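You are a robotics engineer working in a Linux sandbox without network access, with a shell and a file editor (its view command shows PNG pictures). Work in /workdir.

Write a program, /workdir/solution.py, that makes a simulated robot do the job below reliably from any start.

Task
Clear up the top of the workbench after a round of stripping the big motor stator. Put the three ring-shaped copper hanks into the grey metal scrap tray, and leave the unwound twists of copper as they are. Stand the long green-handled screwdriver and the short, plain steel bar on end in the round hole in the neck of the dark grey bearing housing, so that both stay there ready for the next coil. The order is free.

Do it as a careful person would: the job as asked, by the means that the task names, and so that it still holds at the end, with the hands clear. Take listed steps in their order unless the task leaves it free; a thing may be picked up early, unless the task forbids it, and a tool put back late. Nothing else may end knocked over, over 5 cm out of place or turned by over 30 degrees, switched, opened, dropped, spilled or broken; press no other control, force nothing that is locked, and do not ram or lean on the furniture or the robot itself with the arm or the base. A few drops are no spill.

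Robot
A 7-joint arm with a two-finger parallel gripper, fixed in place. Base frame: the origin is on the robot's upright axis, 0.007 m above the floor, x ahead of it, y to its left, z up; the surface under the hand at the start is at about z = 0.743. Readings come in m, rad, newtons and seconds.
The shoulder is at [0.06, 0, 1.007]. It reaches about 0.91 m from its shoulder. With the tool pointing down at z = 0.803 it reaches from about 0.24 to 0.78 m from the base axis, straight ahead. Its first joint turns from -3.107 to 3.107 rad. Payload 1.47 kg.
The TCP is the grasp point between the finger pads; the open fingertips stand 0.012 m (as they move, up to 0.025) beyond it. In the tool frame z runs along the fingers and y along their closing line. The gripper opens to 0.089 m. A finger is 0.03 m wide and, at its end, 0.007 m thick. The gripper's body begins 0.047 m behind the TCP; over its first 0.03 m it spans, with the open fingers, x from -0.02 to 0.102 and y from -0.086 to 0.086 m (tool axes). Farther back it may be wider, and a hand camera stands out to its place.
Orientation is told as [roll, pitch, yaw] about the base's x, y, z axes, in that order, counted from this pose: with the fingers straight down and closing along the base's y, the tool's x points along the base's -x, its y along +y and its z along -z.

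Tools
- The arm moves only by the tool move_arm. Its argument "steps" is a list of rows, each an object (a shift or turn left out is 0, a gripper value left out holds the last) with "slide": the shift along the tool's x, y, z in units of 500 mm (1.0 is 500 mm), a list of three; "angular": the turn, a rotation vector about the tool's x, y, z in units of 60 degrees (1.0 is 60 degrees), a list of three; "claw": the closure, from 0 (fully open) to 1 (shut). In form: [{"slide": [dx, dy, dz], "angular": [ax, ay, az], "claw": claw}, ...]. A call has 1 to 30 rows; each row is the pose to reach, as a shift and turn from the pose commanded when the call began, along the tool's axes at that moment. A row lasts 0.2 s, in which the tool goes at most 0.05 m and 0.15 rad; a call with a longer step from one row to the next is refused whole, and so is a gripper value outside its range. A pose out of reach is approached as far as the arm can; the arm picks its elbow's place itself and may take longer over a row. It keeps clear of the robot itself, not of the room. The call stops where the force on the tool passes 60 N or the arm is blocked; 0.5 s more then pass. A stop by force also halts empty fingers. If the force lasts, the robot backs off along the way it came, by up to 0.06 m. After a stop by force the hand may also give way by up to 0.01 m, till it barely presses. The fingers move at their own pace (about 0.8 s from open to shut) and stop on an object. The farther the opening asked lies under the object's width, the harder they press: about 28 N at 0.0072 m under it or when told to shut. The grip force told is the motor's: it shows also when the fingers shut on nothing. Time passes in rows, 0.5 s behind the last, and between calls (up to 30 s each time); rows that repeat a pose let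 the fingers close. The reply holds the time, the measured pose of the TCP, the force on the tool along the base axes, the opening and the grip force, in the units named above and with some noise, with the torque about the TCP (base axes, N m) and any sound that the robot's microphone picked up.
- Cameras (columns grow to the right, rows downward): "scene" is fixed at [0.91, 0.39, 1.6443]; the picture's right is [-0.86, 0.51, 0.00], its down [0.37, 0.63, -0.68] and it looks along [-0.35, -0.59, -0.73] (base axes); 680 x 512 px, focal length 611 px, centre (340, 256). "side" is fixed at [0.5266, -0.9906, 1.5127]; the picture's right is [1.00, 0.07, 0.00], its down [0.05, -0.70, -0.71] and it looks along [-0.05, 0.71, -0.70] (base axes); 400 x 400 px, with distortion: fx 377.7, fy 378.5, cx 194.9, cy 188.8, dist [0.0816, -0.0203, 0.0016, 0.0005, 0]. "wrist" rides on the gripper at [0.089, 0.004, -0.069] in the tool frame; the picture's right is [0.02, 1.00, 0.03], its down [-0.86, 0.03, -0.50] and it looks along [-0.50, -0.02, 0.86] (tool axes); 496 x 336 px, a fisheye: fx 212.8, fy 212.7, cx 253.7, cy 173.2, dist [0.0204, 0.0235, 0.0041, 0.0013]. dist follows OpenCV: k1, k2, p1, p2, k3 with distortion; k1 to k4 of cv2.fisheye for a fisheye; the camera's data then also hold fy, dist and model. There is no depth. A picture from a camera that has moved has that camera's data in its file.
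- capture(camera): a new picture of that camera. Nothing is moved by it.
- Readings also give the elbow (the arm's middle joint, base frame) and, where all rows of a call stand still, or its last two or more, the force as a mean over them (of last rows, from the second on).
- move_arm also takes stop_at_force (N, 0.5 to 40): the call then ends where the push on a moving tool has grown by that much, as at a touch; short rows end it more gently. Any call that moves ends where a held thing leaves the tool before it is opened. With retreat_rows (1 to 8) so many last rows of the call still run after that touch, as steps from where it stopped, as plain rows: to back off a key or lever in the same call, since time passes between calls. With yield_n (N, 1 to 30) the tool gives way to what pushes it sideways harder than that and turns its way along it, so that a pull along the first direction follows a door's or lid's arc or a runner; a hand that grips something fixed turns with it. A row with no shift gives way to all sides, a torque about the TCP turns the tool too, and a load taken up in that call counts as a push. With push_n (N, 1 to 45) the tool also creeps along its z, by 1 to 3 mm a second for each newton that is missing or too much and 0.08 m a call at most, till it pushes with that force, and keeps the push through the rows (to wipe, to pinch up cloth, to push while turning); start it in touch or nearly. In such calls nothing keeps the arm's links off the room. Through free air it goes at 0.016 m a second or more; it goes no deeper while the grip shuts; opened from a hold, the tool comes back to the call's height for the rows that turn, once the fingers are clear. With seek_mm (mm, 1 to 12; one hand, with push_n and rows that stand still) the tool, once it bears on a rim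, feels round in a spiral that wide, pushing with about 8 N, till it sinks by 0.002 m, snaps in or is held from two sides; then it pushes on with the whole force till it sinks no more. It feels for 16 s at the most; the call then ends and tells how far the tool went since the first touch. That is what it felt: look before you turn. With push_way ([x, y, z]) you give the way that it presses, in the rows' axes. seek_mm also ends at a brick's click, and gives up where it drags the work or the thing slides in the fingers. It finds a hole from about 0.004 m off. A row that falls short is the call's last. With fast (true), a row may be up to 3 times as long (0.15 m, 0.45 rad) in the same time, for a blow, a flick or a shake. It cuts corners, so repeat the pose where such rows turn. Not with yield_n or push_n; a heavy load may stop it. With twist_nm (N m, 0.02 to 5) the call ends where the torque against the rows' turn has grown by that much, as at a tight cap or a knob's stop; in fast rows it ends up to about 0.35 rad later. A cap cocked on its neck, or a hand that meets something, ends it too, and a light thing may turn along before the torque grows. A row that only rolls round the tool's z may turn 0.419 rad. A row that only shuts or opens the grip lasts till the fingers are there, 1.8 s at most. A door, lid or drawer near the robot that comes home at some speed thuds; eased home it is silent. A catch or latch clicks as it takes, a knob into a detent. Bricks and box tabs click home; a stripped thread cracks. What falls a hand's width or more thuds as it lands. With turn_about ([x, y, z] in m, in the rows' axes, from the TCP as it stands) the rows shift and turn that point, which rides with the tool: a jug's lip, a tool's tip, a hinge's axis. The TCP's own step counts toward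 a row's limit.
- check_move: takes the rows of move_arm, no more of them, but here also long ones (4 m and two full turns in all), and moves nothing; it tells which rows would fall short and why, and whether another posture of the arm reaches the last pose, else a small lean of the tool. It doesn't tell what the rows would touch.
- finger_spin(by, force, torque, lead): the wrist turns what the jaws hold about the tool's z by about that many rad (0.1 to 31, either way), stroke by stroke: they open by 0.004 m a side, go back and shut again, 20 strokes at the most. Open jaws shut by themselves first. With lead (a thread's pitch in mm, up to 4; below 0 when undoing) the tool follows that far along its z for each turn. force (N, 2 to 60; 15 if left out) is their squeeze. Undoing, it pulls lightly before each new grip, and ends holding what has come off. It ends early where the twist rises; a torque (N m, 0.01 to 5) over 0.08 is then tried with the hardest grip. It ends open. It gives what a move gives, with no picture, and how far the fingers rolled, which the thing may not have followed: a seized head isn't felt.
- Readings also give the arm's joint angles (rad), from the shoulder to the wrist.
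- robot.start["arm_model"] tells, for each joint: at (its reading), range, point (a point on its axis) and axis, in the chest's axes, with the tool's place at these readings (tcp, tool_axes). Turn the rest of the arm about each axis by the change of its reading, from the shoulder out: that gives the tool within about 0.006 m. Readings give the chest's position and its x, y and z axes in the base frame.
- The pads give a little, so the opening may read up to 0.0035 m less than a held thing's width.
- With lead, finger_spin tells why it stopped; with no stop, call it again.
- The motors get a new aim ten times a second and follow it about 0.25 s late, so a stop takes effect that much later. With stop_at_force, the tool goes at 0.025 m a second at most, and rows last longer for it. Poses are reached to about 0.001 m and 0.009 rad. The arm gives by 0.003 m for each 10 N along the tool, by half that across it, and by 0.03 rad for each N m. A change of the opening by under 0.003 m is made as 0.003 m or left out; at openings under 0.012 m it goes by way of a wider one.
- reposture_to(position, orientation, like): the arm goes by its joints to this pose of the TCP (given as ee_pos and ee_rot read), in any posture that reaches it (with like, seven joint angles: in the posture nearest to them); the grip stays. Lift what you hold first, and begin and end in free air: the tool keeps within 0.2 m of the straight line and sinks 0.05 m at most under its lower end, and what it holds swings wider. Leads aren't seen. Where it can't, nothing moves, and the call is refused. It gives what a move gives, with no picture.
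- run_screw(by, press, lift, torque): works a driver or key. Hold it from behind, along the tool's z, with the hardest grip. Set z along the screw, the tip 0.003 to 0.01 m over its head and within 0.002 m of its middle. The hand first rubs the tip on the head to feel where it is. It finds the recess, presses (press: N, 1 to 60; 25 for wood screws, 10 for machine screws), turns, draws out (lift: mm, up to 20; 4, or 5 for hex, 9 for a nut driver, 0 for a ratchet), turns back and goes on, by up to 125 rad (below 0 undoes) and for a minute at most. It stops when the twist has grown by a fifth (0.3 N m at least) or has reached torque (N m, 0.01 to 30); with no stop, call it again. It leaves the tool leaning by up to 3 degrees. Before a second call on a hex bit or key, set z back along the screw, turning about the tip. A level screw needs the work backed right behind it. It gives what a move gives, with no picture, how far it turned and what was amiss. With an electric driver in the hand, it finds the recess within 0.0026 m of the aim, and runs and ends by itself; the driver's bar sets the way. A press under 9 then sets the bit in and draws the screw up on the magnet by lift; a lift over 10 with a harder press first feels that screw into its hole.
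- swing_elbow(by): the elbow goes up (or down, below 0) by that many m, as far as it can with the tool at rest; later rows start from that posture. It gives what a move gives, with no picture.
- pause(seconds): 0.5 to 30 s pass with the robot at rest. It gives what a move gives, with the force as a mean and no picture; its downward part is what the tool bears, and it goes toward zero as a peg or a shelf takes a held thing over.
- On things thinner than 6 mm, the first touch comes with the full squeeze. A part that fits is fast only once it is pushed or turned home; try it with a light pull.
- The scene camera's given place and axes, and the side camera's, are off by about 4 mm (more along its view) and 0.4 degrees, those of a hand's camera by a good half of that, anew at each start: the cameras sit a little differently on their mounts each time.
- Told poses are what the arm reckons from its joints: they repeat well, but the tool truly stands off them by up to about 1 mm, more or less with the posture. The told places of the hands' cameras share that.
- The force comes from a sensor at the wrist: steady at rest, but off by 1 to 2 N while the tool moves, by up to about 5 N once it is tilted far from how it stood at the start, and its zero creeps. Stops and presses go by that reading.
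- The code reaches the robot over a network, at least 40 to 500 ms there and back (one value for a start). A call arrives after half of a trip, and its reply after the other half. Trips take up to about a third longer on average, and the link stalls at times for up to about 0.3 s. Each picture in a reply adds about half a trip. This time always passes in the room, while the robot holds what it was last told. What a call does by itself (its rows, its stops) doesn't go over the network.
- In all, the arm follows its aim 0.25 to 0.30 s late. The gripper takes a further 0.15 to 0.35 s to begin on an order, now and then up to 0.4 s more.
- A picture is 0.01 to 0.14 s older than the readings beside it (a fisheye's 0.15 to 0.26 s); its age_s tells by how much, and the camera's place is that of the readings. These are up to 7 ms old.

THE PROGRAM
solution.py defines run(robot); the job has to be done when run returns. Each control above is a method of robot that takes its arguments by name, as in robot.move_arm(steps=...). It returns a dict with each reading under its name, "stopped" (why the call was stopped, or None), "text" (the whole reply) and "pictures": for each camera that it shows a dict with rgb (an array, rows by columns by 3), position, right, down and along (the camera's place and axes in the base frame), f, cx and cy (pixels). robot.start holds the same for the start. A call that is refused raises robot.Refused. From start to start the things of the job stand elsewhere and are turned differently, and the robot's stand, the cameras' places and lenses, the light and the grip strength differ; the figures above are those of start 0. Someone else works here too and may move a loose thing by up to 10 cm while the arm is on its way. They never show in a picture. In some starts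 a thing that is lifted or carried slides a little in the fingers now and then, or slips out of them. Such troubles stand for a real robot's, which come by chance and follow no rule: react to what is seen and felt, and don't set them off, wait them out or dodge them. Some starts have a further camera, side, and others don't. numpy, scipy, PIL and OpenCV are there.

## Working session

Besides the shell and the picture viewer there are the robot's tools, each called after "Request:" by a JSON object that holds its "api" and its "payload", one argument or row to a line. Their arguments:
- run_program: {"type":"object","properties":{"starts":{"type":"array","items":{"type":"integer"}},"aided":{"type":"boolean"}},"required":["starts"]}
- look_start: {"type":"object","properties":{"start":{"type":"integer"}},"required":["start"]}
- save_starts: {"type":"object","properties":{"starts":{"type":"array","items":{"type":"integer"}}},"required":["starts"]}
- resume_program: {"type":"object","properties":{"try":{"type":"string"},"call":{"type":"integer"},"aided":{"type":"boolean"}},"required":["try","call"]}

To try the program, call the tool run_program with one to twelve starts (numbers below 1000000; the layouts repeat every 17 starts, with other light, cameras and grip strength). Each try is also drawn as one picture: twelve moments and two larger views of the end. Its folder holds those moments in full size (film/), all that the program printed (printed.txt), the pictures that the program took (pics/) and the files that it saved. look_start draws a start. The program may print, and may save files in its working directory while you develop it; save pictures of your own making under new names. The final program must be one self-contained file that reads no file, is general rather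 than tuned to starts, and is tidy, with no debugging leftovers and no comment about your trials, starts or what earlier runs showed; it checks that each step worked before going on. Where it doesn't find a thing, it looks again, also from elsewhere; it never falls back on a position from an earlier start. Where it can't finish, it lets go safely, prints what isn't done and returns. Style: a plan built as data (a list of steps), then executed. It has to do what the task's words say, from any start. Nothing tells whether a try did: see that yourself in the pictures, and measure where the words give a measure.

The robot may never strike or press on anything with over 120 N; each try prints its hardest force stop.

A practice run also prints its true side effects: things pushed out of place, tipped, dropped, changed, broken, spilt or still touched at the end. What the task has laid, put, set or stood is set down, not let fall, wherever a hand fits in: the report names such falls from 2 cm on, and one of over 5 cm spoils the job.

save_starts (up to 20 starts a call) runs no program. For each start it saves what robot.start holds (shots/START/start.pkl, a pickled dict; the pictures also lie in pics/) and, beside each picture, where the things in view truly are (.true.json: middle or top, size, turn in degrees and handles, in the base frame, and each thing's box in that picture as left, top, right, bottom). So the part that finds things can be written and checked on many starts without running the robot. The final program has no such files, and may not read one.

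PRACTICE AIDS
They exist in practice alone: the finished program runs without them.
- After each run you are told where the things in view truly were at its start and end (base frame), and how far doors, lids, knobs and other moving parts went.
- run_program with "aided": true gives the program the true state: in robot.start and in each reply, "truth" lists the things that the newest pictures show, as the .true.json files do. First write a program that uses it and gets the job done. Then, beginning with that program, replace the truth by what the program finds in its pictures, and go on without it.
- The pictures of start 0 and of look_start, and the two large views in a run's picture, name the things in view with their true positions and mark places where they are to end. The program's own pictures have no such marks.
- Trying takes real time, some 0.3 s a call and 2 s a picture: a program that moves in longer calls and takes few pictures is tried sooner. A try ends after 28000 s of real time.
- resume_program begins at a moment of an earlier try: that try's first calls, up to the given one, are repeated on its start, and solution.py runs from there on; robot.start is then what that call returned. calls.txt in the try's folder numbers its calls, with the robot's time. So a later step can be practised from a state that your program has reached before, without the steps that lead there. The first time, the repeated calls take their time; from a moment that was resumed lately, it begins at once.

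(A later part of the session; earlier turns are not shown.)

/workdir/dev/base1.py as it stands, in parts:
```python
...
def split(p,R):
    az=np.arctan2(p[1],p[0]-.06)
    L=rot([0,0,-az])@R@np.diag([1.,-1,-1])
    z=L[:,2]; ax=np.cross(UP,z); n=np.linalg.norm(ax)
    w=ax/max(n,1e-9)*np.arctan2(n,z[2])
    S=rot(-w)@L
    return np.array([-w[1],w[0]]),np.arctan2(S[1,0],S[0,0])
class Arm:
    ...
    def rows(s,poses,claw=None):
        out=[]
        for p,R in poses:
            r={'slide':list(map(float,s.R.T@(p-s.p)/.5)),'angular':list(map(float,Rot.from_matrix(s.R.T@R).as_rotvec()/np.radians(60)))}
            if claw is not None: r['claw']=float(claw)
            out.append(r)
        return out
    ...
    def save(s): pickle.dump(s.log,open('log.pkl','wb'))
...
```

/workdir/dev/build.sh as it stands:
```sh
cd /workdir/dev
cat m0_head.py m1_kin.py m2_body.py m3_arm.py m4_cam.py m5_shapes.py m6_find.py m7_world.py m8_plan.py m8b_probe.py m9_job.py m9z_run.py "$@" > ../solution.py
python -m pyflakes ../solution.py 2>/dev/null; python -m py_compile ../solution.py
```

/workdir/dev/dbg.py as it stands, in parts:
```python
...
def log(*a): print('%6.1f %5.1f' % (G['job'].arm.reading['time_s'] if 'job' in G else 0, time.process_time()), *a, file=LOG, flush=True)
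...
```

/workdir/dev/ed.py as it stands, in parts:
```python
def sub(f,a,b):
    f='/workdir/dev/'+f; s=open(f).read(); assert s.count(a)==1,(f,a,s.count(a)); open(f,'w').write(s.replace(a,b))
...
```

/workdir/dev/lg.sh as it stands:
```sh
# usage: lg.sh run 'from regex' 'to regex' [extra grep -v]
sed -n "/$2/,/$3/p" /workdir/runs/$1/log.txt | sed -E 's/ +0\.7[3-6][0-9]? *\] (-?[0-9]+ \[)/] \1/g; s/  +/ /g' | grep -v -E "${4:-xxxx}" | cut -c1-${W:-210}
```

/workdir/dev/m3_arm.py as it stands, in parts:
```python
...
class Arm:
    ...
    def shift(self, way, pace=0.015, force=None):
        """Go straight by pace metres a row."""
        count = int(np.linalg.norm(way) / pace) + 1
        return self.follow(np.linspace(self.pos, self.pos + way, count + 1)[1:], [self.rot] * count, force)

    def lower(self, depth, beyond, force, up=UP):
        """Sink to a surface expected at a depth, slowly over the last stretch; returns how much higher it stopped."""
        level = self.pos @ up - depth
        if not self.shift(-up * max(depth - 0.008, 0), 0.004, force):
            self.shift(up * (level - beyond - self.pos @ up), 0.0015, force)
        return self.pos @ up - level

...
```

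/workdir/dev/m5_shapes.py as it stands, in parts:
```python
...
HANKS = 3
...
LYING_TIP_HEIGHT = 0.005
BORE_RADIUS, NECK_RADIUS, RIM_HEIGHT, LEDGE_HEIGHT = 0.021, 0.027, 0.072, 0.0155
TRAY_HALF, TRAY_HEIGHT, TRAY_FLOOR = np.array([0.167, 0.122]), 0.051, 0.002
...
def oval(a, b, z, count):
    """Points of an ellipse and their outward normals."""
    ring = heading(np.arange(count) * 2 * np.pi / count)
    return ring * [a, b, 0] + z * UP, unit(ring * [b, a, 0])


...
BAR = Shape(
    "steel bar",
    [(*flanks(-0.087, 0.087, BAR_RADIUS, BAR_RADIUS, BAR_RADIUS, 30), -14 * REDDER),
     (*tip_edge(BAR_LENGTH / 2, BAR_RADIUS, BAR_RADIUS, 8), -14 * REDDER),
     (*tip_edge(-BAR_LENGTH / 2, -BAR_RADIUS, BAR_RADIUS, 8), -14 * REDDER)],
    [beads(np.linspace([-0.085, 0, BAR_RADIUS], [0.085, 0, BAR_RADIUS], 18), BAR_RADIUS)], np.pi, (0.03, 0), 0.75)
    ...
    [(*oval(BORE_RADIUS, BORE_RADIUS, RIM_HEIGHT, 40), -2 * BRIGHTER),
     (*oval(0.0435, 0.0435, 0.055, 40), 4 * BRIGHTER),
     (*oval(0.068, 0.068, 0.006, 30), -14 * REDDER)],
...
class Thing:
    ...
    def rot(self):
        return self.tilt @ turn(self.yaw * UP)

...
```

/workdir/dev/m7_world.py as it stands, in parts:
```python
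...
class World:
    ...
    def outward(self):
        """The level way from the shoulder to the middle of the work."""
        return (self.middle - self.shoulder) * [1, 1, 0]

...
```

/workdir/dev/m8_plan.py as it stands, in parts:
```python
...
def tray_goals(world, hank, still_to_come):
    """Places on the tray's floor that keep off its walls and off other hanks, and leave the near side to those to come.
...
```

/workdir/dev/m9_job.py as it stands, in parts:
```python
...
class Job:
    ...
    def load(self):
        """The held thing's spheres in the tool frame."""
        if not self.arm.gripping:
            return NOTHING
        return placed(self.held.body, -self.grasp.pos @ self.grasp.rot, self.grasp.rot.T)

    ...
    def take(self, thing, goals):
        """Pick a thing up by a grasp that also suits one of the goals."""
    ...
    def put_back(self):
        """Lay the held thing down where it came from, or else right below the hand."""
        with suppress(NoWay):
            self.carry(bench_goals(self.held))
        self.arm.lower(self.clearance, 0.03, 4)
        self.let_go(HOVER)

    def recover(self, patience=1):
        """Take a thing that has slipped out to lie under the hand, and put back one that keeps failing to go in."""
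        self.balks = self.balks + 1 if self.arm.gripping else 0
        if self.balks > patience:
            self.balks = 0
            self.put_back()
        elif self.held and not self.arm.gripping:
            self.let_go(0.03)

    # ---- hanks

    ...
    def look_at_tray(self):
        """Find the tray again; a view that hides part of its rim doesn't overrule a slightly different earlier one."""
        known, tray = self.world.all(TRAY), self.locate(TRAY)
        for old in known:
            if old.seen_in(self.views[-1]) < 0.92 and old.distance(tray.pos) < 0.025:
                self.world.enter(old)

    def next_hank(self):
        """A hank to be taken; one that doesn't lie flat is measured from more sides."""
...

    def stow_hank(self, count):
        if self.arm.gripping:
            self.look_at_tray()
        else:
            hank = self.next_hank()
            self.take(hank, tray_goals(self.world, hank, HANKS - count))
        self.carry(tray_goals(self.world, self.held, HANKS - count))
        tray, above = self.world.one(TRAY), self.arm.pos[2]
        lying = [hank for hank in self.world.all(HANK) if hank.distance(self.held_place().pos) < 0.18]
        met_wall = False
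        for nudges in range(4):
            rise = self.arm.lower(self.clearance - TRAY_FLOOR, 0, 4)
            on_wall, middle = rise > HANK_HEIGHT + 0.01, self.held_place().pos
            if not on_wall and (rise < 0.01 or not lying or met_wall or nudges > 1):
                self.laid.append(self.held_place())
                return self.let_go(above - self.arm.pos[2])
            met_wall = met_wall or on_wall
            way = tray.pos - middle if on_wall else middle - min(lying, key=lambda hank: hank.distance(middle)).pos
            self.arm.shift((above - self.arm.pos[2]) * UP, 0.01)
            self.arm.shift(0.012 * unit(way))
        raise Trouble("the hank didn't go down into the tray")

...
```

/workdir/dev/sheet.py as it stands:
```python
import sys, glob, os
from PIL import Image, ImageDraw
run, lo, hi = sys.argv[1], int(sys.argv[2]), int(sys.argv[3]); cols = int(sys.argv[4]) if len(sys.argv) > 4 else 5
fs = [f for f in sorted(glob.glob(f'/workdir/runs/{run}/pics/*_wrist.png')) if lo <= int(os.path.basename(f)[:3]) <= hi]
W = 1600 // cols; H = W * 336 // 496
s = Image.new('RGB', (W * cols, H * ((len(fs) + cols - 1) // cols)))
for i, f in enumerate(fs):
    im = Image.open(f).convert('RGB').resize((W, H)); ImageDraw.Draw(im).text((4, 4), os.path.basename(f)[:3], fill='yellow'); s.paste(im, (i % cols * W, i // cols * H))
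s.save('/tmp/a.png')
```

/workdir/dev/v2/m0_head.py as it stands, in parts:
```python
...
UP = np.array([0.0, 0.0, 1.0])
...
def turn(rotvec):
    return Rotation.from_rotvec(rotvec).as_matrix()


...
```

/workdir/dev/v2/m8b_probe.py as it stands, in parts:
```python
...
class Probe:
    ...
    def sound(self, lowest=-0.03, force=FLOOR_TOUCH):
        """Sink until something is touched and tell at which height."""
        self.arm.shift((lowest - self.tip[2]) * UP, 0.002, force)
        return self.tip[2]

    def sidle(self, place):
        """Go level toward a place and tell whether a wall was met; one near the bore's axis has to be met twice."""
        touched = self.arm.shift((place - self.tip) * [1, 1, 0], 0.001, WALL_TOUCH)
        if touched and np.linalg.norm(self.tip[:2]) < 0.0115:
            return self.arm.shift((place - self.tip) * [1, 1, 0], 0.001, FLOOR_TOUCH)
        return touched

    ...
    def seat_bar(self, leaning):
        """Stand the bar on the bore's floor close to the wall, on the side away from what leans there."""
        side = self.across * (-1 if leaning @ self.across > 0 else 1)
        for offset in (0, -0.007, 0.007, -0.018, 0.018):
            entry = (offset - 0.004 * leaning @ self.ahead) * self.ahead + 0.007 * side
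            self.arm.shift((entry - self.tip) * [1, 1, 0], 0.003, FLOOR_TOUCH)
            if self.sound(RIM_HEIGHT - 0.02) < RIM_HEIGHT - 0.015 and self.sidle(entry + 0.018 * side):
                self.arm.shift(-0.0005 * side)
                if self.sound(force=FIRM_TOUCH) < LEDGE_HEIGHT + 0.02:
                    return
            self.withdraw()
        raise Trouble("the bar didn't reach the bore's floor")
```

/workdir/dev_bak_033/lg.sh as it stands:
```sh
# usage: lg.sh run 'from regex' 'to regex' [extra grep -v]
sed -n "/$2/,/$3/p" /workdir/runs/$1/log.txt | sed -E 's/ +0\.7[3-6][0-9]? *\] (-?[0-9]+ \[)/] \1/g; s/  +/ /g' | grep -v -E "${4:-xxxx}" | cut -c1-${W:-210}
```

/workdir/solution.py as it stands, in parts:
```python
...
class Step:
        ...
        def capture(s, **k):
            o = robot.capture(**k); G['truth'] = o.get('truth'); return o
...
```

Request:
{"api": "run_program", "payload": {
  "starts": [1047,1048],
  "aided": true
}}

```text
start 1047: the program ran to its end; ended at 458 s after 211 calls; force stops 0; side effects: none; picture: runs/070_start1047/film.png
truly, at the start (base frame, m): tied copper hank middle [0.712, 0.296, 0.756], turned 14.0 degrees; copper scrap tray top [0.689, 0.541, 0.748], turned -91.0 degrees; tied copper hank middle [0.68, 0.159, 0.756], turned -78.0 degrees; tied copper hank middle [0.783, 0.083, 0.756], turned -77.0 degrees; flat screwdriver middle [0.813, -0.048, 0.757], turned 67.0 degrees; bearing housing bore top [0.674, -0.04, 0.761], turned -92.0 degrees; steel bar middle [0.824, 0.184, 0.751], turned -13.0 degrees
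truly, at the end (base frame, m): tied copper hank middle [0.727, 0.455, 0.759], turned 55.0 degrees; copper scrap tray top [0.689, 0.541, 0.748], turned -91.0 degrees; tied copper hank middle [0.625, 0.458, 0.759], turned 57.0 degrees; tied copper hank middle [0.626, 0.564, 0.759], turned 50.0 degrees; flat screwdriver middle [0.681, -0.087, 0.897], turned 100.0 degrees; steel bar middle [0.66, -0.044, 0.851], turned -133.0 degrees; bearing housing middle [0.675, -0.039, 0.781], turned -92.0 degrees; press lever middle [0.668, -0.279, 0.924], turned to -0.0 degrees (shut 0.0, open 100.0); half drawn copper coil middle [0.972, 0.125, 0.781]; pulled copper coil middle [0.868, 0.29, 0.754]; rubber sealing ring middle [0.79, -0.196, 0.747], turned -91.0 degrees; bolt and nut middle [0.721, -0.238, 0.763], turned 60.0 degrees; 21 mm shim ring middle [0.888, -0.167, 0.747], turned -48.0 degrees
truly, parts that move: press lever turns from 0 (shut) to 100 (open) degrees: -0 at the start, -0 to -0 on the way, -0 at the end; press ram slides from 0 (shut) to 38 (open) mm: -0 at the start, -0 to -0 on the way, -0 at the end
3 of 3 hanks in the tray: it has left the fingers
3 of 3 hanks in the tray: it has left the fingers
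All done.
t=458 pics=37 cpu=20 top=0.7453

start 1048: the program ran to its end; ended at 414 s after 193 calls; force stops 0; side effects: none; picture: runs/070_start1048/film.png
truly, at the start (base frame, m): tied copper hank middle [0.704, 0.267, 0.754], turned -18.0 degrees; copper scrap tray top [0.704, 0.5, 0.745], turned -93.0 degrees; tied copper hank middle [0.665, 0.129, 0.754], turned -83.0 degrees; tied copper hank middle [0.779, 0.046, 0.754], turned -91.0 degrees; flat screwdriver middle [0.812, -0.082, 0.754], turned 61.0 degrees; bearing housing bore top [0.685, -0.077, 0.758], turned -78.0 degrees; steel bar middle [0.828, 0.14, 0.748], turned -15.0 degrees
truly, at the end (base frame, m): tied copper hank middle [0.648, 0.532, 0.757], turned 52.0 degrees; copper scrap tray top [0.704, 0.5, 0.745], turned -93.0 degrees; tied copper hank middle [0.637, 0.419, 0.757], turned 57.0 degrees; tied copper hank middle [0.754, 0.405, 0.757], turned -149.0 degrees; flat screwdriver middle [0.693, -0.125, 0.894], turned 99.0 degrees; steel bar middle [0.669, -0.074, 0.849], turned -116.0 degrees; bearing housing middle [0.684, -0.077, 0.779], turned -78.0 degrees; pulled copper coil middle [0.875, 0.245, 0.751]; press lever middle [0.659, -0.318, 0.922], turned to -0.0 degrees (shut 0.0, open 100.0); half drawn copper coil middle [0.975, 0.077, 0.778]; rubber sealing ring middle [0.784, -0.239, 0.745], turned -93.0 degrees; bolt and nut middle [0.719, -0.268, 0.751], turned -117.0 degrees
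truly, parts that move: press lever turns from 0 (shut) to 100 (open) degrees: -0 at the start, -0 to -0 on the way, -0 at the end; press ram slides from 0 (shut) to 38 (open) mm: -0 at the start, -0 to -0 on the way, -0 at the end
All done.
t=414 pics=38 cpu=19 top=0.7436
```

```bash
cd /workdir/dev; cat > peek.py <<'E'
def run(robot):
    s = robot.start
    print({k: s.get(k) for k in ('time_s', 'ee_pos', 'ee_rot', 'ft_force', 'torque', 'width', 'stopped')})
    for c in ('wrist', 'scene'):
        o = robot.capture(camera=c)
        print([(t['name'], t.get('centre'), t.get('foot_top_z')) for t in o.get('truth') or [] if t['name'] in ('steel bar', 'flat screwdriver')])
E
cp peek.py ../solution.py
```

```text
(no output)
```

Request:
{"api": "resume_program", "payload": {
  "try": "069_start1047",
  "call": 202,
  "aided": true
}}

```text
start 1047: the program ran to its end; ended at 446 s after 2 calls; force stops 0; side effects: winding bar is still touched; picture: runs/071_start1047/film.png
truly, at the start (base frame, m): tied copper hank middle [0.712, 0.296, 0.756], turned 14.0 degrees; copper scrap tray top [0.689, 0.541, 0.748], turned -91.0 degrees; tied copper hank middle [0.68, 0.159, 0.756], turned -78.0 degrees; tied copper hank middle [0.783, 0.083, 0.756], turned -77.0 degrees; flat screwdriver middle [0.813, -0.048, 0.757], turned 67.0 degrees; bearing housing bore top [0.674, -0.04, 0.761], turned -92.0 degrees; steel bar middle [0.824, 0.184, 0.751], turned -13.0 degrees
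truly, at the end (base frame, m): 
truly, parts that move: press lever turns from 0 (shut) to 100 (open) degrees: -0 at the start, -0 to -0 on the way, -0 at the end; press ram slides from 0 (shut) to 38 (open) mm: -0 at the start, -0 to -0 on the way, -0 at the end
{'time_s': 444.9, 'ee_pos': [0.6651, -0.012, 0.9246], 'ee_rot': [-0.012, -1.348, -1.564], 'ft_force': [-0.1, -0.7, -1.8], 'torque': [-0.28, -0.06, 0.13], 'width': 0.0104, 'stopped': "stopped in row 23: the force on the tool changed by as much as was asked; the commanded pose now lies on the row's line, as far along as the tool got"}
[]
[]
```

Request:
{"api": "resume_program", "payload": {
  "try": "069_start1047",
  "call": 216,
  "aided": true
}}

```text
start 1047: the program ran to its end; ended at 473 s after 2 calls; force stops 0; side effects: winding bar is still touched; picture: runs/072_start1047/film.png
truly, at the start (base frame, m): tied copper hank middle [0.712, 0.296, 0.756], turned 14.0 degrees; copper scrap tray top [0.689, 0.541, 0.748], turned -91.0 degrees; tied copper hank middle [0.68, 0.159, 0.756], turned -78.0 degrees; tied copper hank middle [0.783, 0.083, 0.756], turned -77.0 degrees; flat screwdriver middle [0.813, -0.048, 0.757], turned 67.0 degrees; bearing housing bore top [0.674, -0.04, 0.761], turned -92.0 degrees; steel bar middle [0.824, 0.184, 0.751], turned -13.0 degrees
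truly, at the end (base frame, m): 
{'time_s': 472.8, 'ee_pos': [0.6635, -0.0211, 0.9197], 'ee_rot': [0.004, -1.346, -1.578], 'ft_force': [0.2, -0.7, -1.4], 'torque': [-0.28, -0.08, 0.13], 'width': 0.0108, 'stopped': "stopped in row 7: the force on the tool changed by as much as was asked; the commanded pose now lies on the row's line, as far along as the tool got"}
[]
[]
```

```bash
cd /workdir/runs; ls 071_start1047/pics 072_start1047/pics 072_start1047/film | tr '\n' ' '; python - <<'E'
from PIL import Image
import glob
ims=[]
for r in ('071_start1047','072_start1047'):
    w=sorted(glob.glob(f'{r}/pics/*wrist.png'))[-1]; s=sorted(glob.glob(f'{r}/pics/*scene.png'))[-1]
    ims+=[Image.open(w).convert('RGB').resize((744,504),Image.LANCZOS), Image.open(s).convert('RGB').crop((250,190,418,358)).resize((504,504),Image.LANCZOS)]
o=Image.new('RGB',(1248,1008))
for i,im in enumerate(ims): o.paste(im,(744*(i%2),504*(i//2)))
o.save('/tmp/a.png')
E
```

```text
071_start1047/pics: 241_wrist.json 241_wrist.png 242_scene.json 242_scene.png  072_start1047/film: 00_439s.png 01_439s.png 02_467s.png 03_467s.png 04_467s.png 05_467s.png 06_473s.png 07_473s.png 08_473s.png 09_473s.png 10_473s.png 11_473s.png  072_start1047/pics: 258_wrist.json 258_wrist.png 259_scene.json 259_scene.png 
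```

View /tmp/a.png

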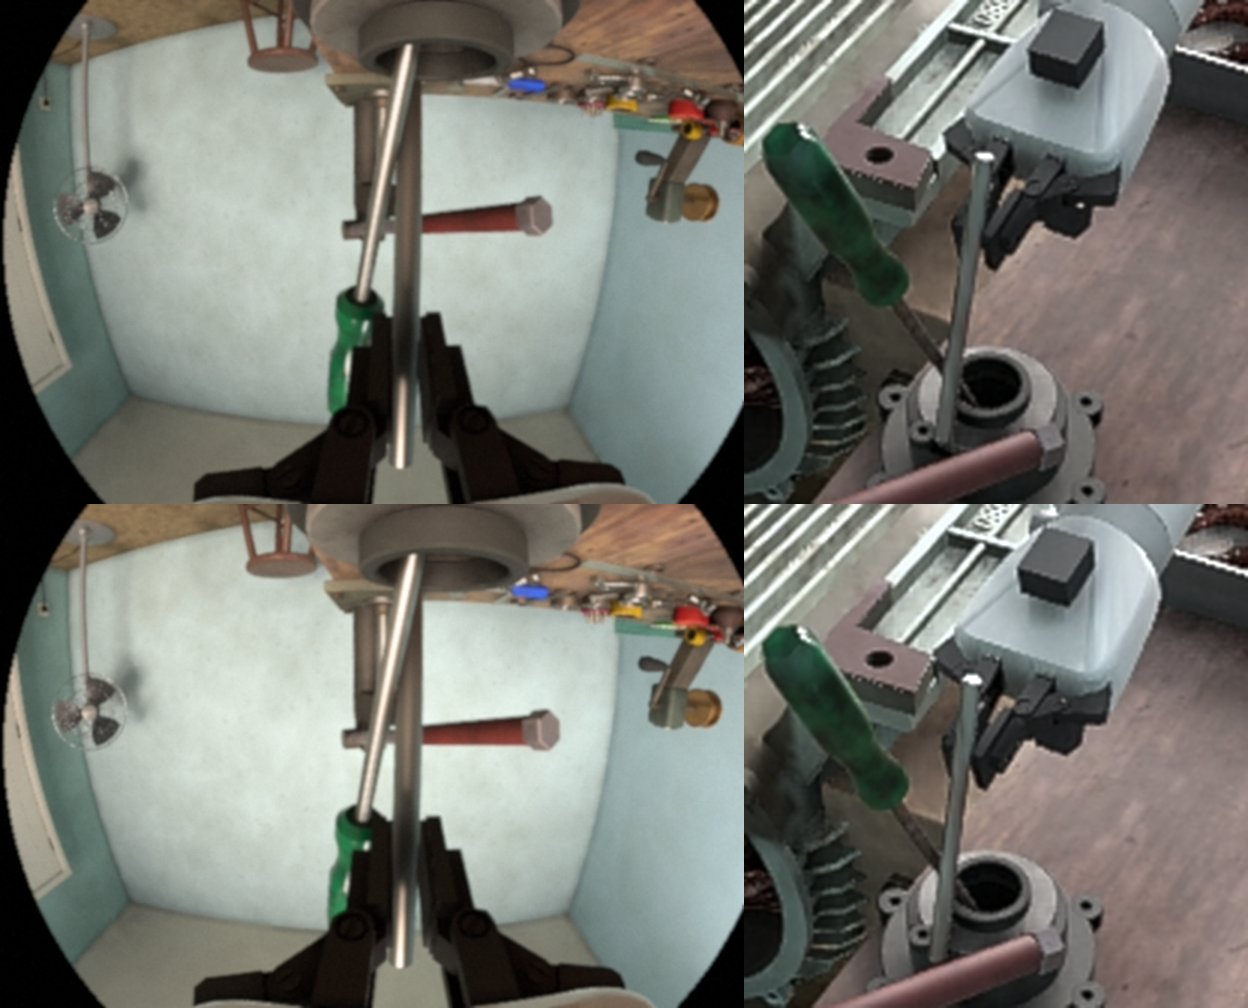

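```bash
cd /workdir/dev; ls ../runs/069_start1048/pics | grep png | sed 's/_wrist.png//' | tr '\n' ' '; python sheet.py 069_start1048 72 235 6
```

```text
000_scene.png 000_side.png 000 005 010 013 022 024_scene.png 026_side.png 031 036 041 047 054 057 061 065 068 072 077 080 084 089 105 108 113 129 132 134_scene.png 136_side.png 139 143 146 150 154 157 161 164 172 176 190 193 197 212 215 219 233 237 241 255 258 261 266 298 301 304 308 328 331 334 337 
```

View /tmp/a.png

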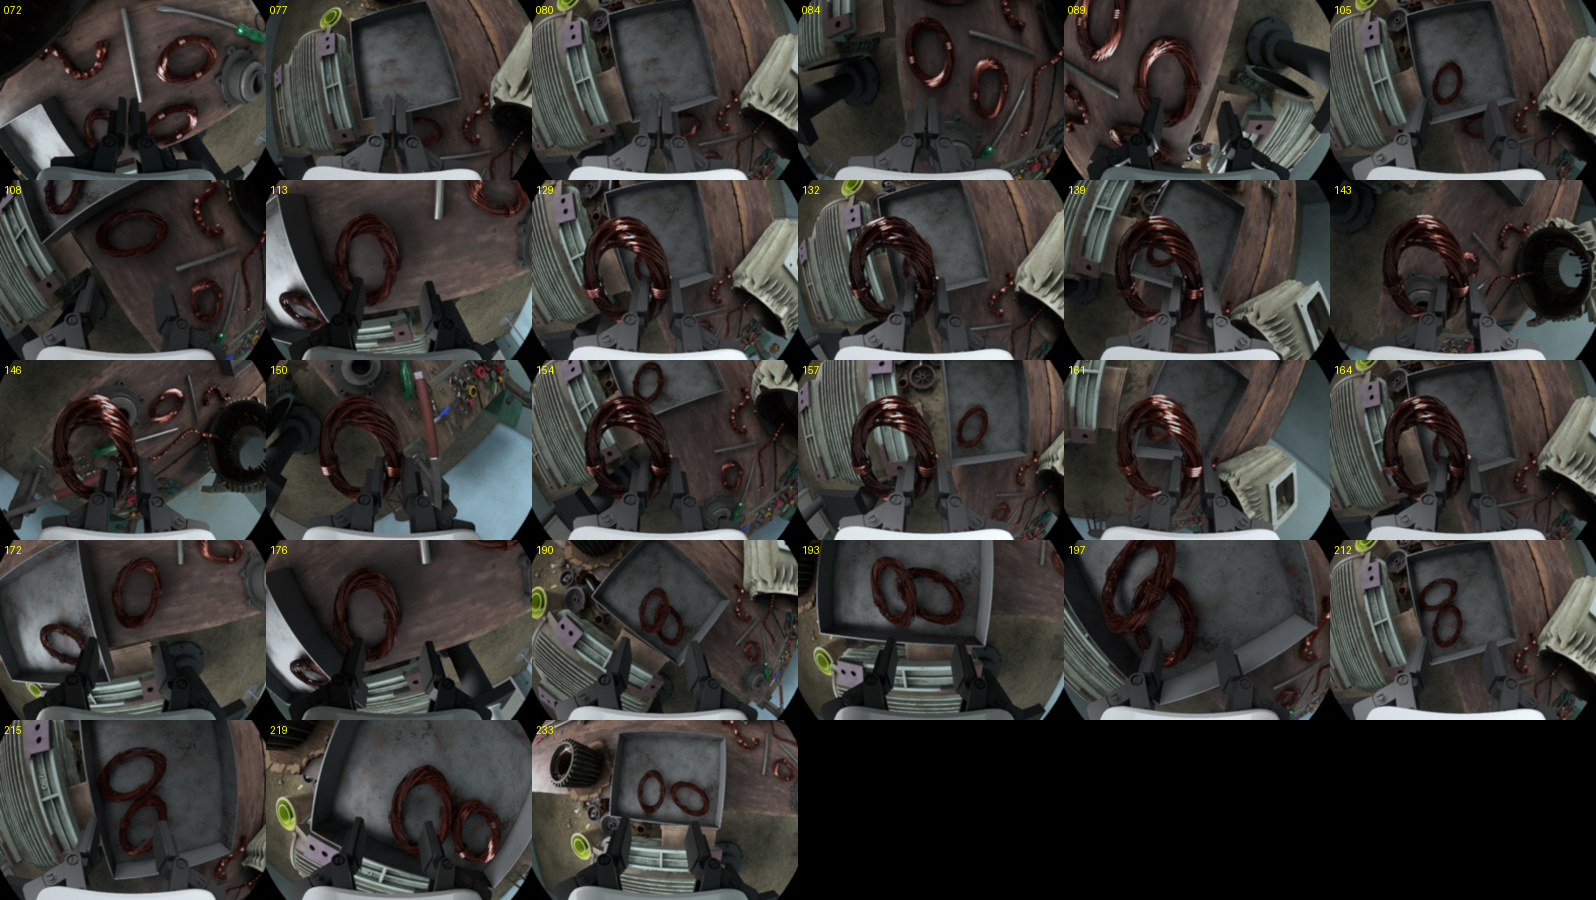

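```bash
cd /workdir/runs; sed -n '92,112p;138,166p' 069_start1048/calls.txt | sed 's/ s move_arm//' | tr '\n' ';'; echo; grep -h -B3 "!! SHORT" 06[2-8]*/log.txt 070*/log.txt | cut -c1-200 | tr -s ' '; cd ../dev; python - <<'E'
import glob,re
n=0; rows=[]
for f in sorted(glob.glob('/workdir/runs/0[3-7]*/log.txt')):
    step=''; seq=[]
    for l in open(f):
        if '==== STEP' in l: step=l
        if 'steel bar standing' in step:
            m=re.search(r'sound \[(.*?)\] -> (\S+)',l)
            if m: seq.append(('S' if m.group(1) else 'F')+m.group(2)[2:])
            m=re.search(r'sidle .* -> (\S+) tip \[(.*?)\]',l)
            if m: p=[float(x) for x in m.group(2).split()]; seq.append(m.group(1)[0].lower()+'%.0f'%(1000*(p[0]**2+p[1]**2)**.5))
    if seq: rows.append((f.split('/')[3],seq))
import collections
print(len(rows),sorted(collections.Counter(s[0][:4] for _,s in rows).items()))
print(sorted(collections.Counter(s[-1][:4] for _,s in rows).items()))
for r,s in rows:
    if len(s)>4: print(r,' '.join(s))
E
```

```text
92 181.7 s capture;93 185.3;94 187.5;95 188.4;96 190.1;97 192.3;98 205.4;99 209.9;100 212.0;101 213.5;102 214.3;103 223.7;104 224.8 s pause;105 224.9 s capture;106 231.2;107 232.3 s pause;108 232.5 s capture;109 233.8 s pause;110 234.0 s capture;111 235.1 s pause;112 235.3 s capture;138 329.3;139 330.9;140 333.0;141 335.1;142 336.2 s pause;143 336.3 s capture;144 338.2;145 340.1;146 341.2 s pause;147 341.3 s capture;148 344.9;149 347.3;150 348.1;151 349.8;152 352.0;153 362.8;154 366.7;155 368.3;156 370.2;157 372.7;158 373.8 s pause;159 373.9 s capture;160 376.8;161 377.9 s pause;162 378.1 s capture;163 380.0;164 382.9;165 384.0 s pause;166 384.1 s capture;
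 87.0 10.9 PICTURE 16 wrist
 87.0 11.0 sightings [scrap tray . [0.402 0.066 0.744] 0.1500] -> []
 87.0 11.0 confirm [<scrap tray [0.402 0.066 0.744] 1 [1.039 1.014] 0.42> . [[0.398 0.065 1.165]]] -> None
 92.2 11.1 !! SHORT [-0.042 0.136 0.994] [0.05 0.145 1.019] [ 2.873 -0.644 -0.632 2.419 -0.342 2.126 2.878] time_s: 92.2 | ee_pos: [0.0503, 0.1447, 1.0187] | ee_rot: [0.326, 0.787, 2.861] | ft
92 [('S052', 92)]
[('F009', 2), ('F010', 1), ('F011', 3), ('F012', 4), ('F013', 6), ('F014', 15), ('F015', 13), ('F016', 22), ('F017', 10), ('F018', 10), ('F019', 4), ('F020', 1), ('F022', 1)]
```

```bash
cd /workdir/dev; python - <<'E'
from ed import *
sub('m8b_probe.py','''        """Stand the bar on the bore's floor close to the wall, on the side away from what leans there."""
''','''        """Stand the bar on the bore's floor close to the wall, on the side away from what leans there.

        It is inside only if it sinks freely below the housing's shoulder and then meets a wall on its way outward.
        """
''')
sub('m8b_probe.py','(0, -0.007, 0.007, -0.018, 0.018)','(0, -0.01, 0.008, -0.022, -0.034, 0.018)')
sub('m8b_probe.py','''            if self.sound(RIM_HEIGHT - 0.02) < RIM_HEIGHT - 0.015 and self.sidle(entry + 0.018 * side):
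                self.arm.shift(-0.0005 * side)
''','''            sunk = self.sound(SHOULDER_HEIGHT - 0.008) < SHOULDER_HEIGHT - 0.007
            self.arm.shift(0.005 * UP)
            if sunk and self.sidle(entry + 0.018 * side):
                self.arm.shift(-0.0005 * side)
''')
sub('m5_shapes.py','BORE_RADIUS, NECK_RADIUS, RIM_HEIGHT, LEDGE_HEIGHT = 0.021, 0.027, 0.072, 0.0155','BORE_RADIUS, NECK_RADIUS = 0.021, 0.027\nRIM_HEIGHT, SHOULDER_HEIGHT, LEDGE_HEIGHT = 0.072, 0.055, 0.0155')
sub('m5_shapes.py','oval(0.0435, 0.0435, 0.055, 40)','oval(0.0435, 0.0435, SHOULDER_HEIGHT, 40)')
sub('m9_job.py','''            self.look_at_tray()
        else:
            hank = self.next_hank()
            self.take(hank, tray_goals(self.world, hank, HANKS - count))
''','''            self.put_back()
            self.look_at_tray()
        hank = self.next_hank()
        self.take(hank, tray_goals(self.world, hank, HANKS - count))
''')
sub('m9_job.py','''    def stow_hank(self, count):
''','''    def stow_hank(self, count):
        """Lay a hank in the tray. One that didn't get there is put back first, as it would hide the tray."""
''')
E
cat > piv.py <<'E'

_take2 = Job.take
def _tk(self, thing, goals):
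    _take2(self, thing, goals)
    if thing.shape is BAR and not G.get('piv'):
        G['piv'] = a = RND.uniform(0.025, 0.055)
        g = self.grasp; c = np.array([g.pos[0] + 0.018 * g.rot[0, 2], 0, 0.005]); a = a / (0.09 + abs(c[0]))
        R = turn(np.array([0, a * np.sign(c[0]), 0]))
        self.grasp = replace(g, pos=c + R @ (g.pos - c), rot=R @ g.rot); print('PIVOT', round(G['piv'], 3), round(a, 2), c[0].round(3))
Job.take = _tk
E
sh build.sh dbg.py piv.py
```

```text
(no output)
```

Request:
{"api": "run_program", "payload": {
  "starts": [1047,1044,1046,1050],
  "aided": true
}}

```text
start 1047: the program ran to its end; ended at 582 s after 245 calls; force stops 0; side effects: none; picture: runs/073_start1047/film.png
truly, at the start (base frame, m): tied copper hank middle [0.712, 0.296, 0.756], turned 14.0 degrees; copper scrap tray top [0.689, 0.541, 0.748], turned -91.0 degrees; tied copper hank middle [0.68, 0.159, 0.756], turned -78.0 degrees; tied copper hank middle [0.783, 0.083, 0.756], turned -77.0 degrees; flat screwdriver middle [0.813, -0.048, 0.757], turned 67.0 degrees; bearing housing bore top [0.674, -0.04, 0.761], turned -92.0 degrees; steel bar middle [0.824, 0.184, 0.751], turned -13.0 degrees
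truly, at the end (base frame, m): tied copper hank middle [0.727, 0.454, 0.759], turned 54.0 degrees; copper scrap tray top [0.689, 0.541, 0.748], turned -91.0 degrees; tied copper hank middle [0.626, 0.458, 0.759], turned 58.0 degrees; tied copper hank middle [0.626, 0.564, 0.759], turned 51.0 degrees; flat screwdriver middle [0.676, -0.088, 0.896], turned 94.0 degrees; bearing housing bore top [0.675, -0.04, 0.761], turned -91.0 degrees; steel bar middle [0.689, -0.066, 0.842], turned 112.0 degrees; bearing housing middle [0.675, -0.04, 0.781], turned -91.0 degrees; pulled copper coil middle [0.868, 0.29, 0.754]; half drawn copper coil middle [0.972, 0.125, 0.781]; press lever middle [0.668, -0.279, 0.924], turned to -0.0 degrees (shut 0.0, open 100.0)
truly, parts that move: press lever turns from 0 (shut) to 100 (open) degrees: -0 at the start, -0 to -0 on the way, -0 at the end; press ram slides from 0 (shut) to 38 (open) mm: -0 at the start, -0 to -0 on the way, -0 at the end
PIVOT 0.04 0.33 0.03
the steel bar standing in the housing: the bar didn't reach the bore's floor
All done.
t=582 pics=38 cpu=20 top=0.7453

start 1044: the program ran to its end; ended at 1249 s after 611 calls; force stops 0; side effects: winding bar was dropped, not set down; picture: runs/073_start1044/film.png
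truly, at the start (base frame, m): tied copper hank middle [0.24, 0.411, 0.763], turned 174.0 degrees; copper scrap tray top [0.276, 0.658, 0.755], turned -84.0 degrees; tied copper hank middle [0.259, 0.269, 0.763], turned -82.0 degrees; tied copper hank middle [0.391, 0.228, 0.763], turned -93.0 degrees; flat screwdriver middle [0.421, 0.093, 0.765], turned 70.0 degrees; bearing housing bore top [0.285, 0.094, 0.768], turned -103.0 degrees; steel bar middle [0.404, 0.315, 0.758], turned -6.0 degrees; press lever middle [0.305, -0.163, 0.932], turned to -0.0 degrees (shut 0.0, open 100.0); bearing housing middle [0.285, 0.094, 0.789], turned -103.0 degrees; rubber sealing ring middle [0.423, -0.051, 0.756], turned -114.0 degrees; 21 mm shim ring middle [0.506, -0.002, 0.754], turned -123.0 degrees; bolt and nut middle [0.427, -0.128, 0.779], turned 99.0 degrees; bolt and nut middle [0.293, -0.105, 0.772], turned 71.0 degrees; bolt and nut middle [0.391, -0.12, 0.761], turned -106.0 degrees; hex bolt middle [0.523, -0.08, 0.758], turned 61.0 degrees; hex nut middle [0.502, -0.104, 0.757], turned -80.0 degrees
truly, at the end (base frame, m): tied copper hank middle [0.32, 0.647, 0.766], turned 154.0 degrees; copper scrap tray top [0.276, 0.658, 0.755], turned -84.0 degrees; tied copper hank middle [0.223, 0.724, 0.766], turned 37.0 degrees; tied copper hank middle [0.245, 0.564, 0.766], turned -173.0 degrees; flat screwdriver middle [0.3, 0.052, 0.904], turned 112.0 degrees; steel bar middle [0.195, 0.195, 0.568], turned -82.0 degrees; half drawn copper coil middle [0.558, 0.275, 0.789]; pulled copper coil middle [0.434, 0.426, 0.762]; bearing housing middle [0.282, 0.096, 0.789], turned -102.0 degrees; burnt copper coil middle [0.646, 0.488, 1.012]; burnt copper coil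 middle [0.611, 0.528, 0.976]; burnt copper coil middle [0.694, 0.428, 0.999]; motor stator middle [0.673, 0.454, 0.962], turned -55.0 degrees; burnt copper coil middle [0.716, 0.384, 0.95]; burnt copper coil middle [0.597, 0.556, 0.914]; burnt copper coil middle [0.597, 0.547, 0.876]
truly, parts that move: press lever turns from 0 (shut) to 100 (open) degrees: -0 at the start, -0 to -0 on the way, -0 at the end; press ram slides from 0 (shut) to 38 (open) mm: -0 at the start, -0 to -0 on the way, -0 at the end
the motor stator found: the motor stator wasn't found
the motor stator found: the motor stator wasn't found
PIVOT 0.043 0.36 -0.03
the steel bar standing in the housing: not seen
the steel bar standing in the housing: not seen
the steel bar standing in the housing: the steel bar isn't where it was
the steel bar standing in the housing: not seen
the steel bar standing in the housing: not seen
the steel bar standing in the housing: the steel bar isn't where it was
the steel bar standing in the housing: not seen
LEANT 860.0
the steel bar standing in the housing: stopped in row 8: the arm was blocked (forearm on something outside); the commanded pose is now the measured one
the steel bar standing in the housing: not seen
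LEANT 1048.6
the steel bar standing in the housing: stopped in row 23: the arm was blocked (forearm on something outside); the commanded pose is now the measured one
the steel bar standing in the housing: not seen
the steel bar standing in the housing: not seen
Not done: the steel bar standing in the housing
t=1248 pics=160 cpu=50 top=0.7529

start 1046: the program ran to its end; ended at 633 s after 261 calls; force stops 0; side effects: none; picture: runs/073_start1046/film.png
truly, at the start (base frame, m): tied copper hank middle [0.553, 0.242, 0.768], turned -175.0 degrees; copper scrap tray top [0.561, 0.492, 0.759], turned -93.0 degrees; tied copper hank middle [0.518, 0.086, 0.768], turned -106.0 degrees; tied copper hank middle [0.628, 0.041, 0.768], turned -90.0 degrees; flat screwdriver middle [0.655, -0.098, 0.768], turned 66.0 degrees; steel bar middle [0.671, 0.132, 0.762], turned -15.0 degrees; bearing housing middle [0.526, -0.083, 0.793], turned -80.0 degrees; press lever middle [0.503, -0.326, 0.936], turned to -0.0 degrees (shut 0.0, open 100.0); bolt and nut middle [0.557, -0.286, 0.775], turned 85.0 degrees; bolt and nut middle [0.595, -0.296, 0.776], turned 34.0 degrees; rubber sealing ring middle [0.627, -0.246, 0.759], turned -93.0 degrees; 21 mm shim ring middle [0.688, -0.215, 0.758], turned -112.0 degrees; press ram middle [0.481, -0.422, 0.858], slid to -0.0 (shut 0.0, open 0.038); bolt and nut middle [0.628, -0.31, 0.765], turned -109.0 degrees; marker pen middle [0.624, -0.351, 0.764], turned -177.0 degrees; hex nut middle [0.707, -0.279, 0.761], turned -55.0 degrees
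truly, at the end (base frame, m): tied copper hank middle [0.499, 0.418, 0.771], turned -123.0 degrees; copper scrap tray top [0.561, 0.492, 0.759], turned -93.0 degrees; tied copper hank middle [0.522, 0.559, 0.771], turned -4.0 degrees; tied copper hank middle [0.615, 0.452, 0.771], turned -63.0 degrees; flat screwdriver middle [0.524, -0.13, 0.908], turned 87.0 degrees; steel bar middle [0.541, -0.079, 0.863], turned 83.0 degrees; bearing housing middle [0.526, -0.083, 0.793], turned -80.0 degrees; half drawn copper coil middle [0.818, 0.07, 0.792]; pulled copper coil middle [0.718, 0.238, 0.765]; press lever middle [0.503, -0.326, 0.936], turned to -0.0 degrees (shut 0.0, open 100.0); 21 mm shim ring middle [0.688, -0.215, 0.758], turned -112.0 degrees; rubber sealing ring middle [0.627, -0.246, 0.759], turned -93.0 degrees; burnt copper coil middle [0.936, 0.268, 1.016]; burnt copper coil middle [0.908, 0.312, 0.979]; bolt and nut middle [0.557, -0.286, 0.775], turned 85.0 degrees; burnt copper coil middle [0.975, 0.201, 1.003]
truly, parts that move: press lever turns from 0 (shut) to 100 (open) degrees: -0 at the start, -0 to -0 on the way, -0 at the end; press ram slides from 0 (shut) to 38 (open) mm: -0 at the start, -0 to -0 on the way, -0 at the end
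PIVOT 0.027 0.23 0.03
the steel bar standing in the housing: the bar didn't reach the bore's floor
the steel bar standing in the housing: the bar didn't reach the bore's floor
All done.
t=633 pics=37 cpu=23 top=0.7568

start 1050: the program ran to its end; ended at 722 s after 291 calls; force stops 0; side effects: none; picture: runs/073_start1050/film.png
truly, at the start (base frame, m): tied copper hank middle [0.577, -0.277, 0.752], turned -62.0 degrees; copper scrap tray top [0.8, -0.132, 0.744], turned -140.0 degrees; tied copper hank middle [0.465, -0.346, 0.752], turned -147.0 degrees; tied copper hank middle [0.487, -0.464, 0.752], turned -137.0 degrees; flat screwdriver middle [0.414, -0.569, 0.753], turned 14.0 degrees; steel bar middle [0.588, -0.43, 0.747], turned -62.0 degrees; press lever middle [0.137, -0.617, 0.92], turned to -0.0 degrees (shut 0.0, open 100.0); bearing housing middle [0.341, -0.46, 0.777], turned -132.0 degrees; press ram middle [0.052, -0.666, 0.843], slid to -0.0 (shut 0.0, open 0.038); bolt and nut middle [0.203, -0.63, 0.758], turned 43.0 degrees
truly, at the end (base frame, m): tied copper hank middle [0.703, -0.145, 0.755], turned 70.0 degrees; copper scrap tray top [0.801, -0.131, 0.744], turned -140.0 degrees; tied copper hank middle [0.807, -0.078, 0.755], turned -51.0 degrees; tied copper hank middle [0.786, -0.213, 0.755], turned -170.0 degrees; flat screwdriver middle [0.297, -0.48, 0.893], turned 25.0 degrees; steel bar middle [0.355, -0.467, 0.847], turned -13.0 degrees; bearing housing middle [0.34, -0.46, 0.777], turned -132.0 degrees; half drawn copper coil middle [0.642, -0.58, 0.777]; pulled copper coil middle [0.697, -0.393, 0.75]; press lever middle [0.137, -0.617, 0.92], turned to -0.0 degrees (shut 0.0, open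 100.0); 21 mm shim ring middle [0.373, -0.676, 0.743], turned -161.0 degrees; rubber sealing ring middle [0.28, -0.655, 0.743], turned -140.0 degrees; burnt copper coil middle [0.867, -0.533, 1.001]; bolt and nut middle [0.203, -0.63, 0.758], turned 43.0 degrees; burnt copper coil middle [0.881, -0.482, 0.964]; burnt copper coil middle [0.845, -0.607, 0.987]
truly, parts that move: press lever turns from 0 (shut) to 100 (open) degrees: -0 at the start, -0 to -0 on the way, -0 at the end; press ram slides from 0 (shut) to 38 (open) mm: -0 at the start, -0 to -0 on the way, -0 at the end
the bench felt: the bench wasn't felt where it should be
1 of 3 hanks in the tray: it has left the fingers
PIVOT 0.032 0.27 0.03
the steel bar standing in the housing: the bar didn't reach the bore's floor
the steel bar standing in the housing: the bar didn't reach the bore's floor
All done.
t=722 pics=42 cpu=23 top=0.7416
```

```bash
cd /workdir/dev; cat > pb.py <<'E'
import glob,re,sys
for f in sorted(glob.glob(f'/workdir/runs/{sys.argv[1]}/log.txt')):
    step=''; seq=[]
    for l in open(f):
        if '==== STEP' in l: step=l
        if 'steel bar standing' in step:
            m=re.search(r'sound \[(.*?)\] -> (\S+)',l)
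            if m: seq.append(('| S' if m.group(1) else 'F')+'%.0f'%(1000*float(m.group(2))))
            m=re.search(r'sidle .* -> (\S+) tip \[(.*?)\] (\[.*\])',l)
            if m: p=[float(x) for x in m.group(2).split()]; seq.append(m.group(1)[0].lower()+'(%.0f,%.0f)'%(1000*p[0],1000*p[1]))
            if 'put_back' in l or ' take ' in l or 'PIV' in l: seq.append(' '.join(l.split()[2:]) if 'PIV' in l else l.split()[2].upper())
    print(f.split('/')[3],' '.join(seq))
E
python pb.py '073*'; W=150 sh lg.sh 073_start1044 'STEP the steel bar st' 'open_to 0.045' 'travel|sightings|confirm|PICTURE' | head -24; grep -E "STATOR|standing screw" ../runs/073_start1044/log.txt | head -4; python - <<'E'
from rl import *
import pickle
B=pickle.load(open('/tmp/B.pkl','rb')); print([ (k,v) for k,v in B[7].items() if k[0] in('bearing housing','motor stator')])
E
```

```text
073_start1044 TAKE | S56 | S49 | S56 | S47 f(-31,19) | S47 t(-27,33) F-3 TAKE TAKE
073_start1046 TAKE | S58 | S58 | S70 | S47 f(-17,32) | S47 f(-14,43) | S68 | S59 | S58 | S70 | S47 f(17,31) | S47 f(14,43) | S68 PUT_BACK TAKE | S47 t(16,4) F16
073_start1047 TAKE | S58 | S59 | S70 | S47 f(-25,26) | S47 f(-25,38) | S69 | S58 | S58 | S70 | S47 f(17,31) | S47 f(14,43) | S47 t(20,-9) F17
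073_start1050 TAKE | S57 | S58 | S70 | S47 f(35,-9) | S47 f(45,-3) | S68 | S58 | S58 | S70 | S47 f(36,1) | S47 f(44,9) | S68 PUT_BACK TAKE | S47 t(14,-8) F16
 348.4 15.9 ==== STEP the steel bar standing in the housing
 359.7 16.7 open_to 0.034 0.0344 [0.1, -0.1, 0.3] 
 374.7 16.8 lower [0.0600 0.0150 3 [0. 0. 1.]] -> -0.0008
 377.3 16.8 open_to 0 0.0109 [0.0, 0.0, 0.3] 
 379.6 16.8 take [<steel bar [0.405 0.314] 174 [1.006 1. ] 0.98> .] -> None
 391.5 16.9 sound [0.0470] -> 0.0565 tip [-0.008 0.001 0.056] [0.7, -0.2, 0.0]
 401.7 16.9 sound [0.0470] -> 0.0486 tip [-0.01 0.011 0.049] [0.6, -0.3, 0.1]
 411.8 16.9 sound [0.0470] -> 0.0564 tip [-0.006 -0.006 0.056] [0.4, -0.4, 0.1]
 423.2 16.9 sound [0.0470] -> 0.0470 tip [-0.013 0.023 0.047] [0.3, -0.4, -0.9]
 428.6 16.9 sidle [[-0.031 0.019 0. ]] -> False tip [-0.031 0.019 0.052] [0.1, -0.2, -1.6]
 438.9 16.9 sound [0.0470] -> 0.0470 tip [-0.017 0.035 0.047] [0.2, 0.0, -1.4]
 443.0 16.9 sidle [[-0.034 0.03 0. ]] -> True tip [-0.027 0.033 0.052] [0.7, 0.0, -1.3]
 450.6 16.9 sound [] -> -0.0034 tip [-0.026 0.032 -0.003] [0.0, -0.1, -0.1]
 452.1 16.9 open_to 0.02 0.0201 [0.0, -0.1, -0.1] 
 453.8 16.9 open_to 0.045 0.0453 [-0.1, -0.1, -0.4] 
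 820.3 31.5 ==== STEP the steel bar standing in the housing
 824.9 31.7 standing screwdriver 0.96 way 126 lean 161
 824.9 31.7 standing steel bar 0.28 way 75 lean 167
 833.5 31.8 standing screwdriver 0.97 way 109 lean 164
 833.5 31.8 standing steel bar 0.41 way 36 lean 151
 837.0 31.9 standing screwdriver 1.00 way 115 lean 159
 837.0 31.9 standing steel bar 0.51 way -3 lean 163
 857.1 33.3 !! None stopped in row 8: the arm was blocked (forearm on something outside); the commanded pose is now the measured one
 857.1 33.3 !! LEANT ['the forearm leant on something, up to 57 N']
  47.8   5.8 STATOR <motor stator [0.515 0.372 0.753] -55 [1. 1.] 0.49> cam [ 0.201 -0.077  0.523] 1.00
  54.7   6.0 STATOR <motor stator [0.512 0.382 0.753] -49 [1. 1.] 0.45> cam [-0.389 -0.221  0.523] 0.77
 348.4  15.9 standing screwdriver 1.00 way 113 lean 162
 462.8  17.0 standing screwdriver 0.96 way 109 lean 163
[(('bearing housing', 3), {'name': 'bearing housing', 'centre': [0.285, 0.094, 0.789], 'size': [0.15, 0.167, 0.072], 'yaw': -103.0, 'tilt': 0, 'foot_top_z': [0.753, 0.825]}), (('motor stator', 3), {'name': 'motor stator', 'centre': [0.673, 0.454, 0.962], 'size': [0.453, 0.36, 0.417], 'yaw': -55.0, 'tilt': 0, 'foot_top_z': [0.753, 1.17]})]
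```

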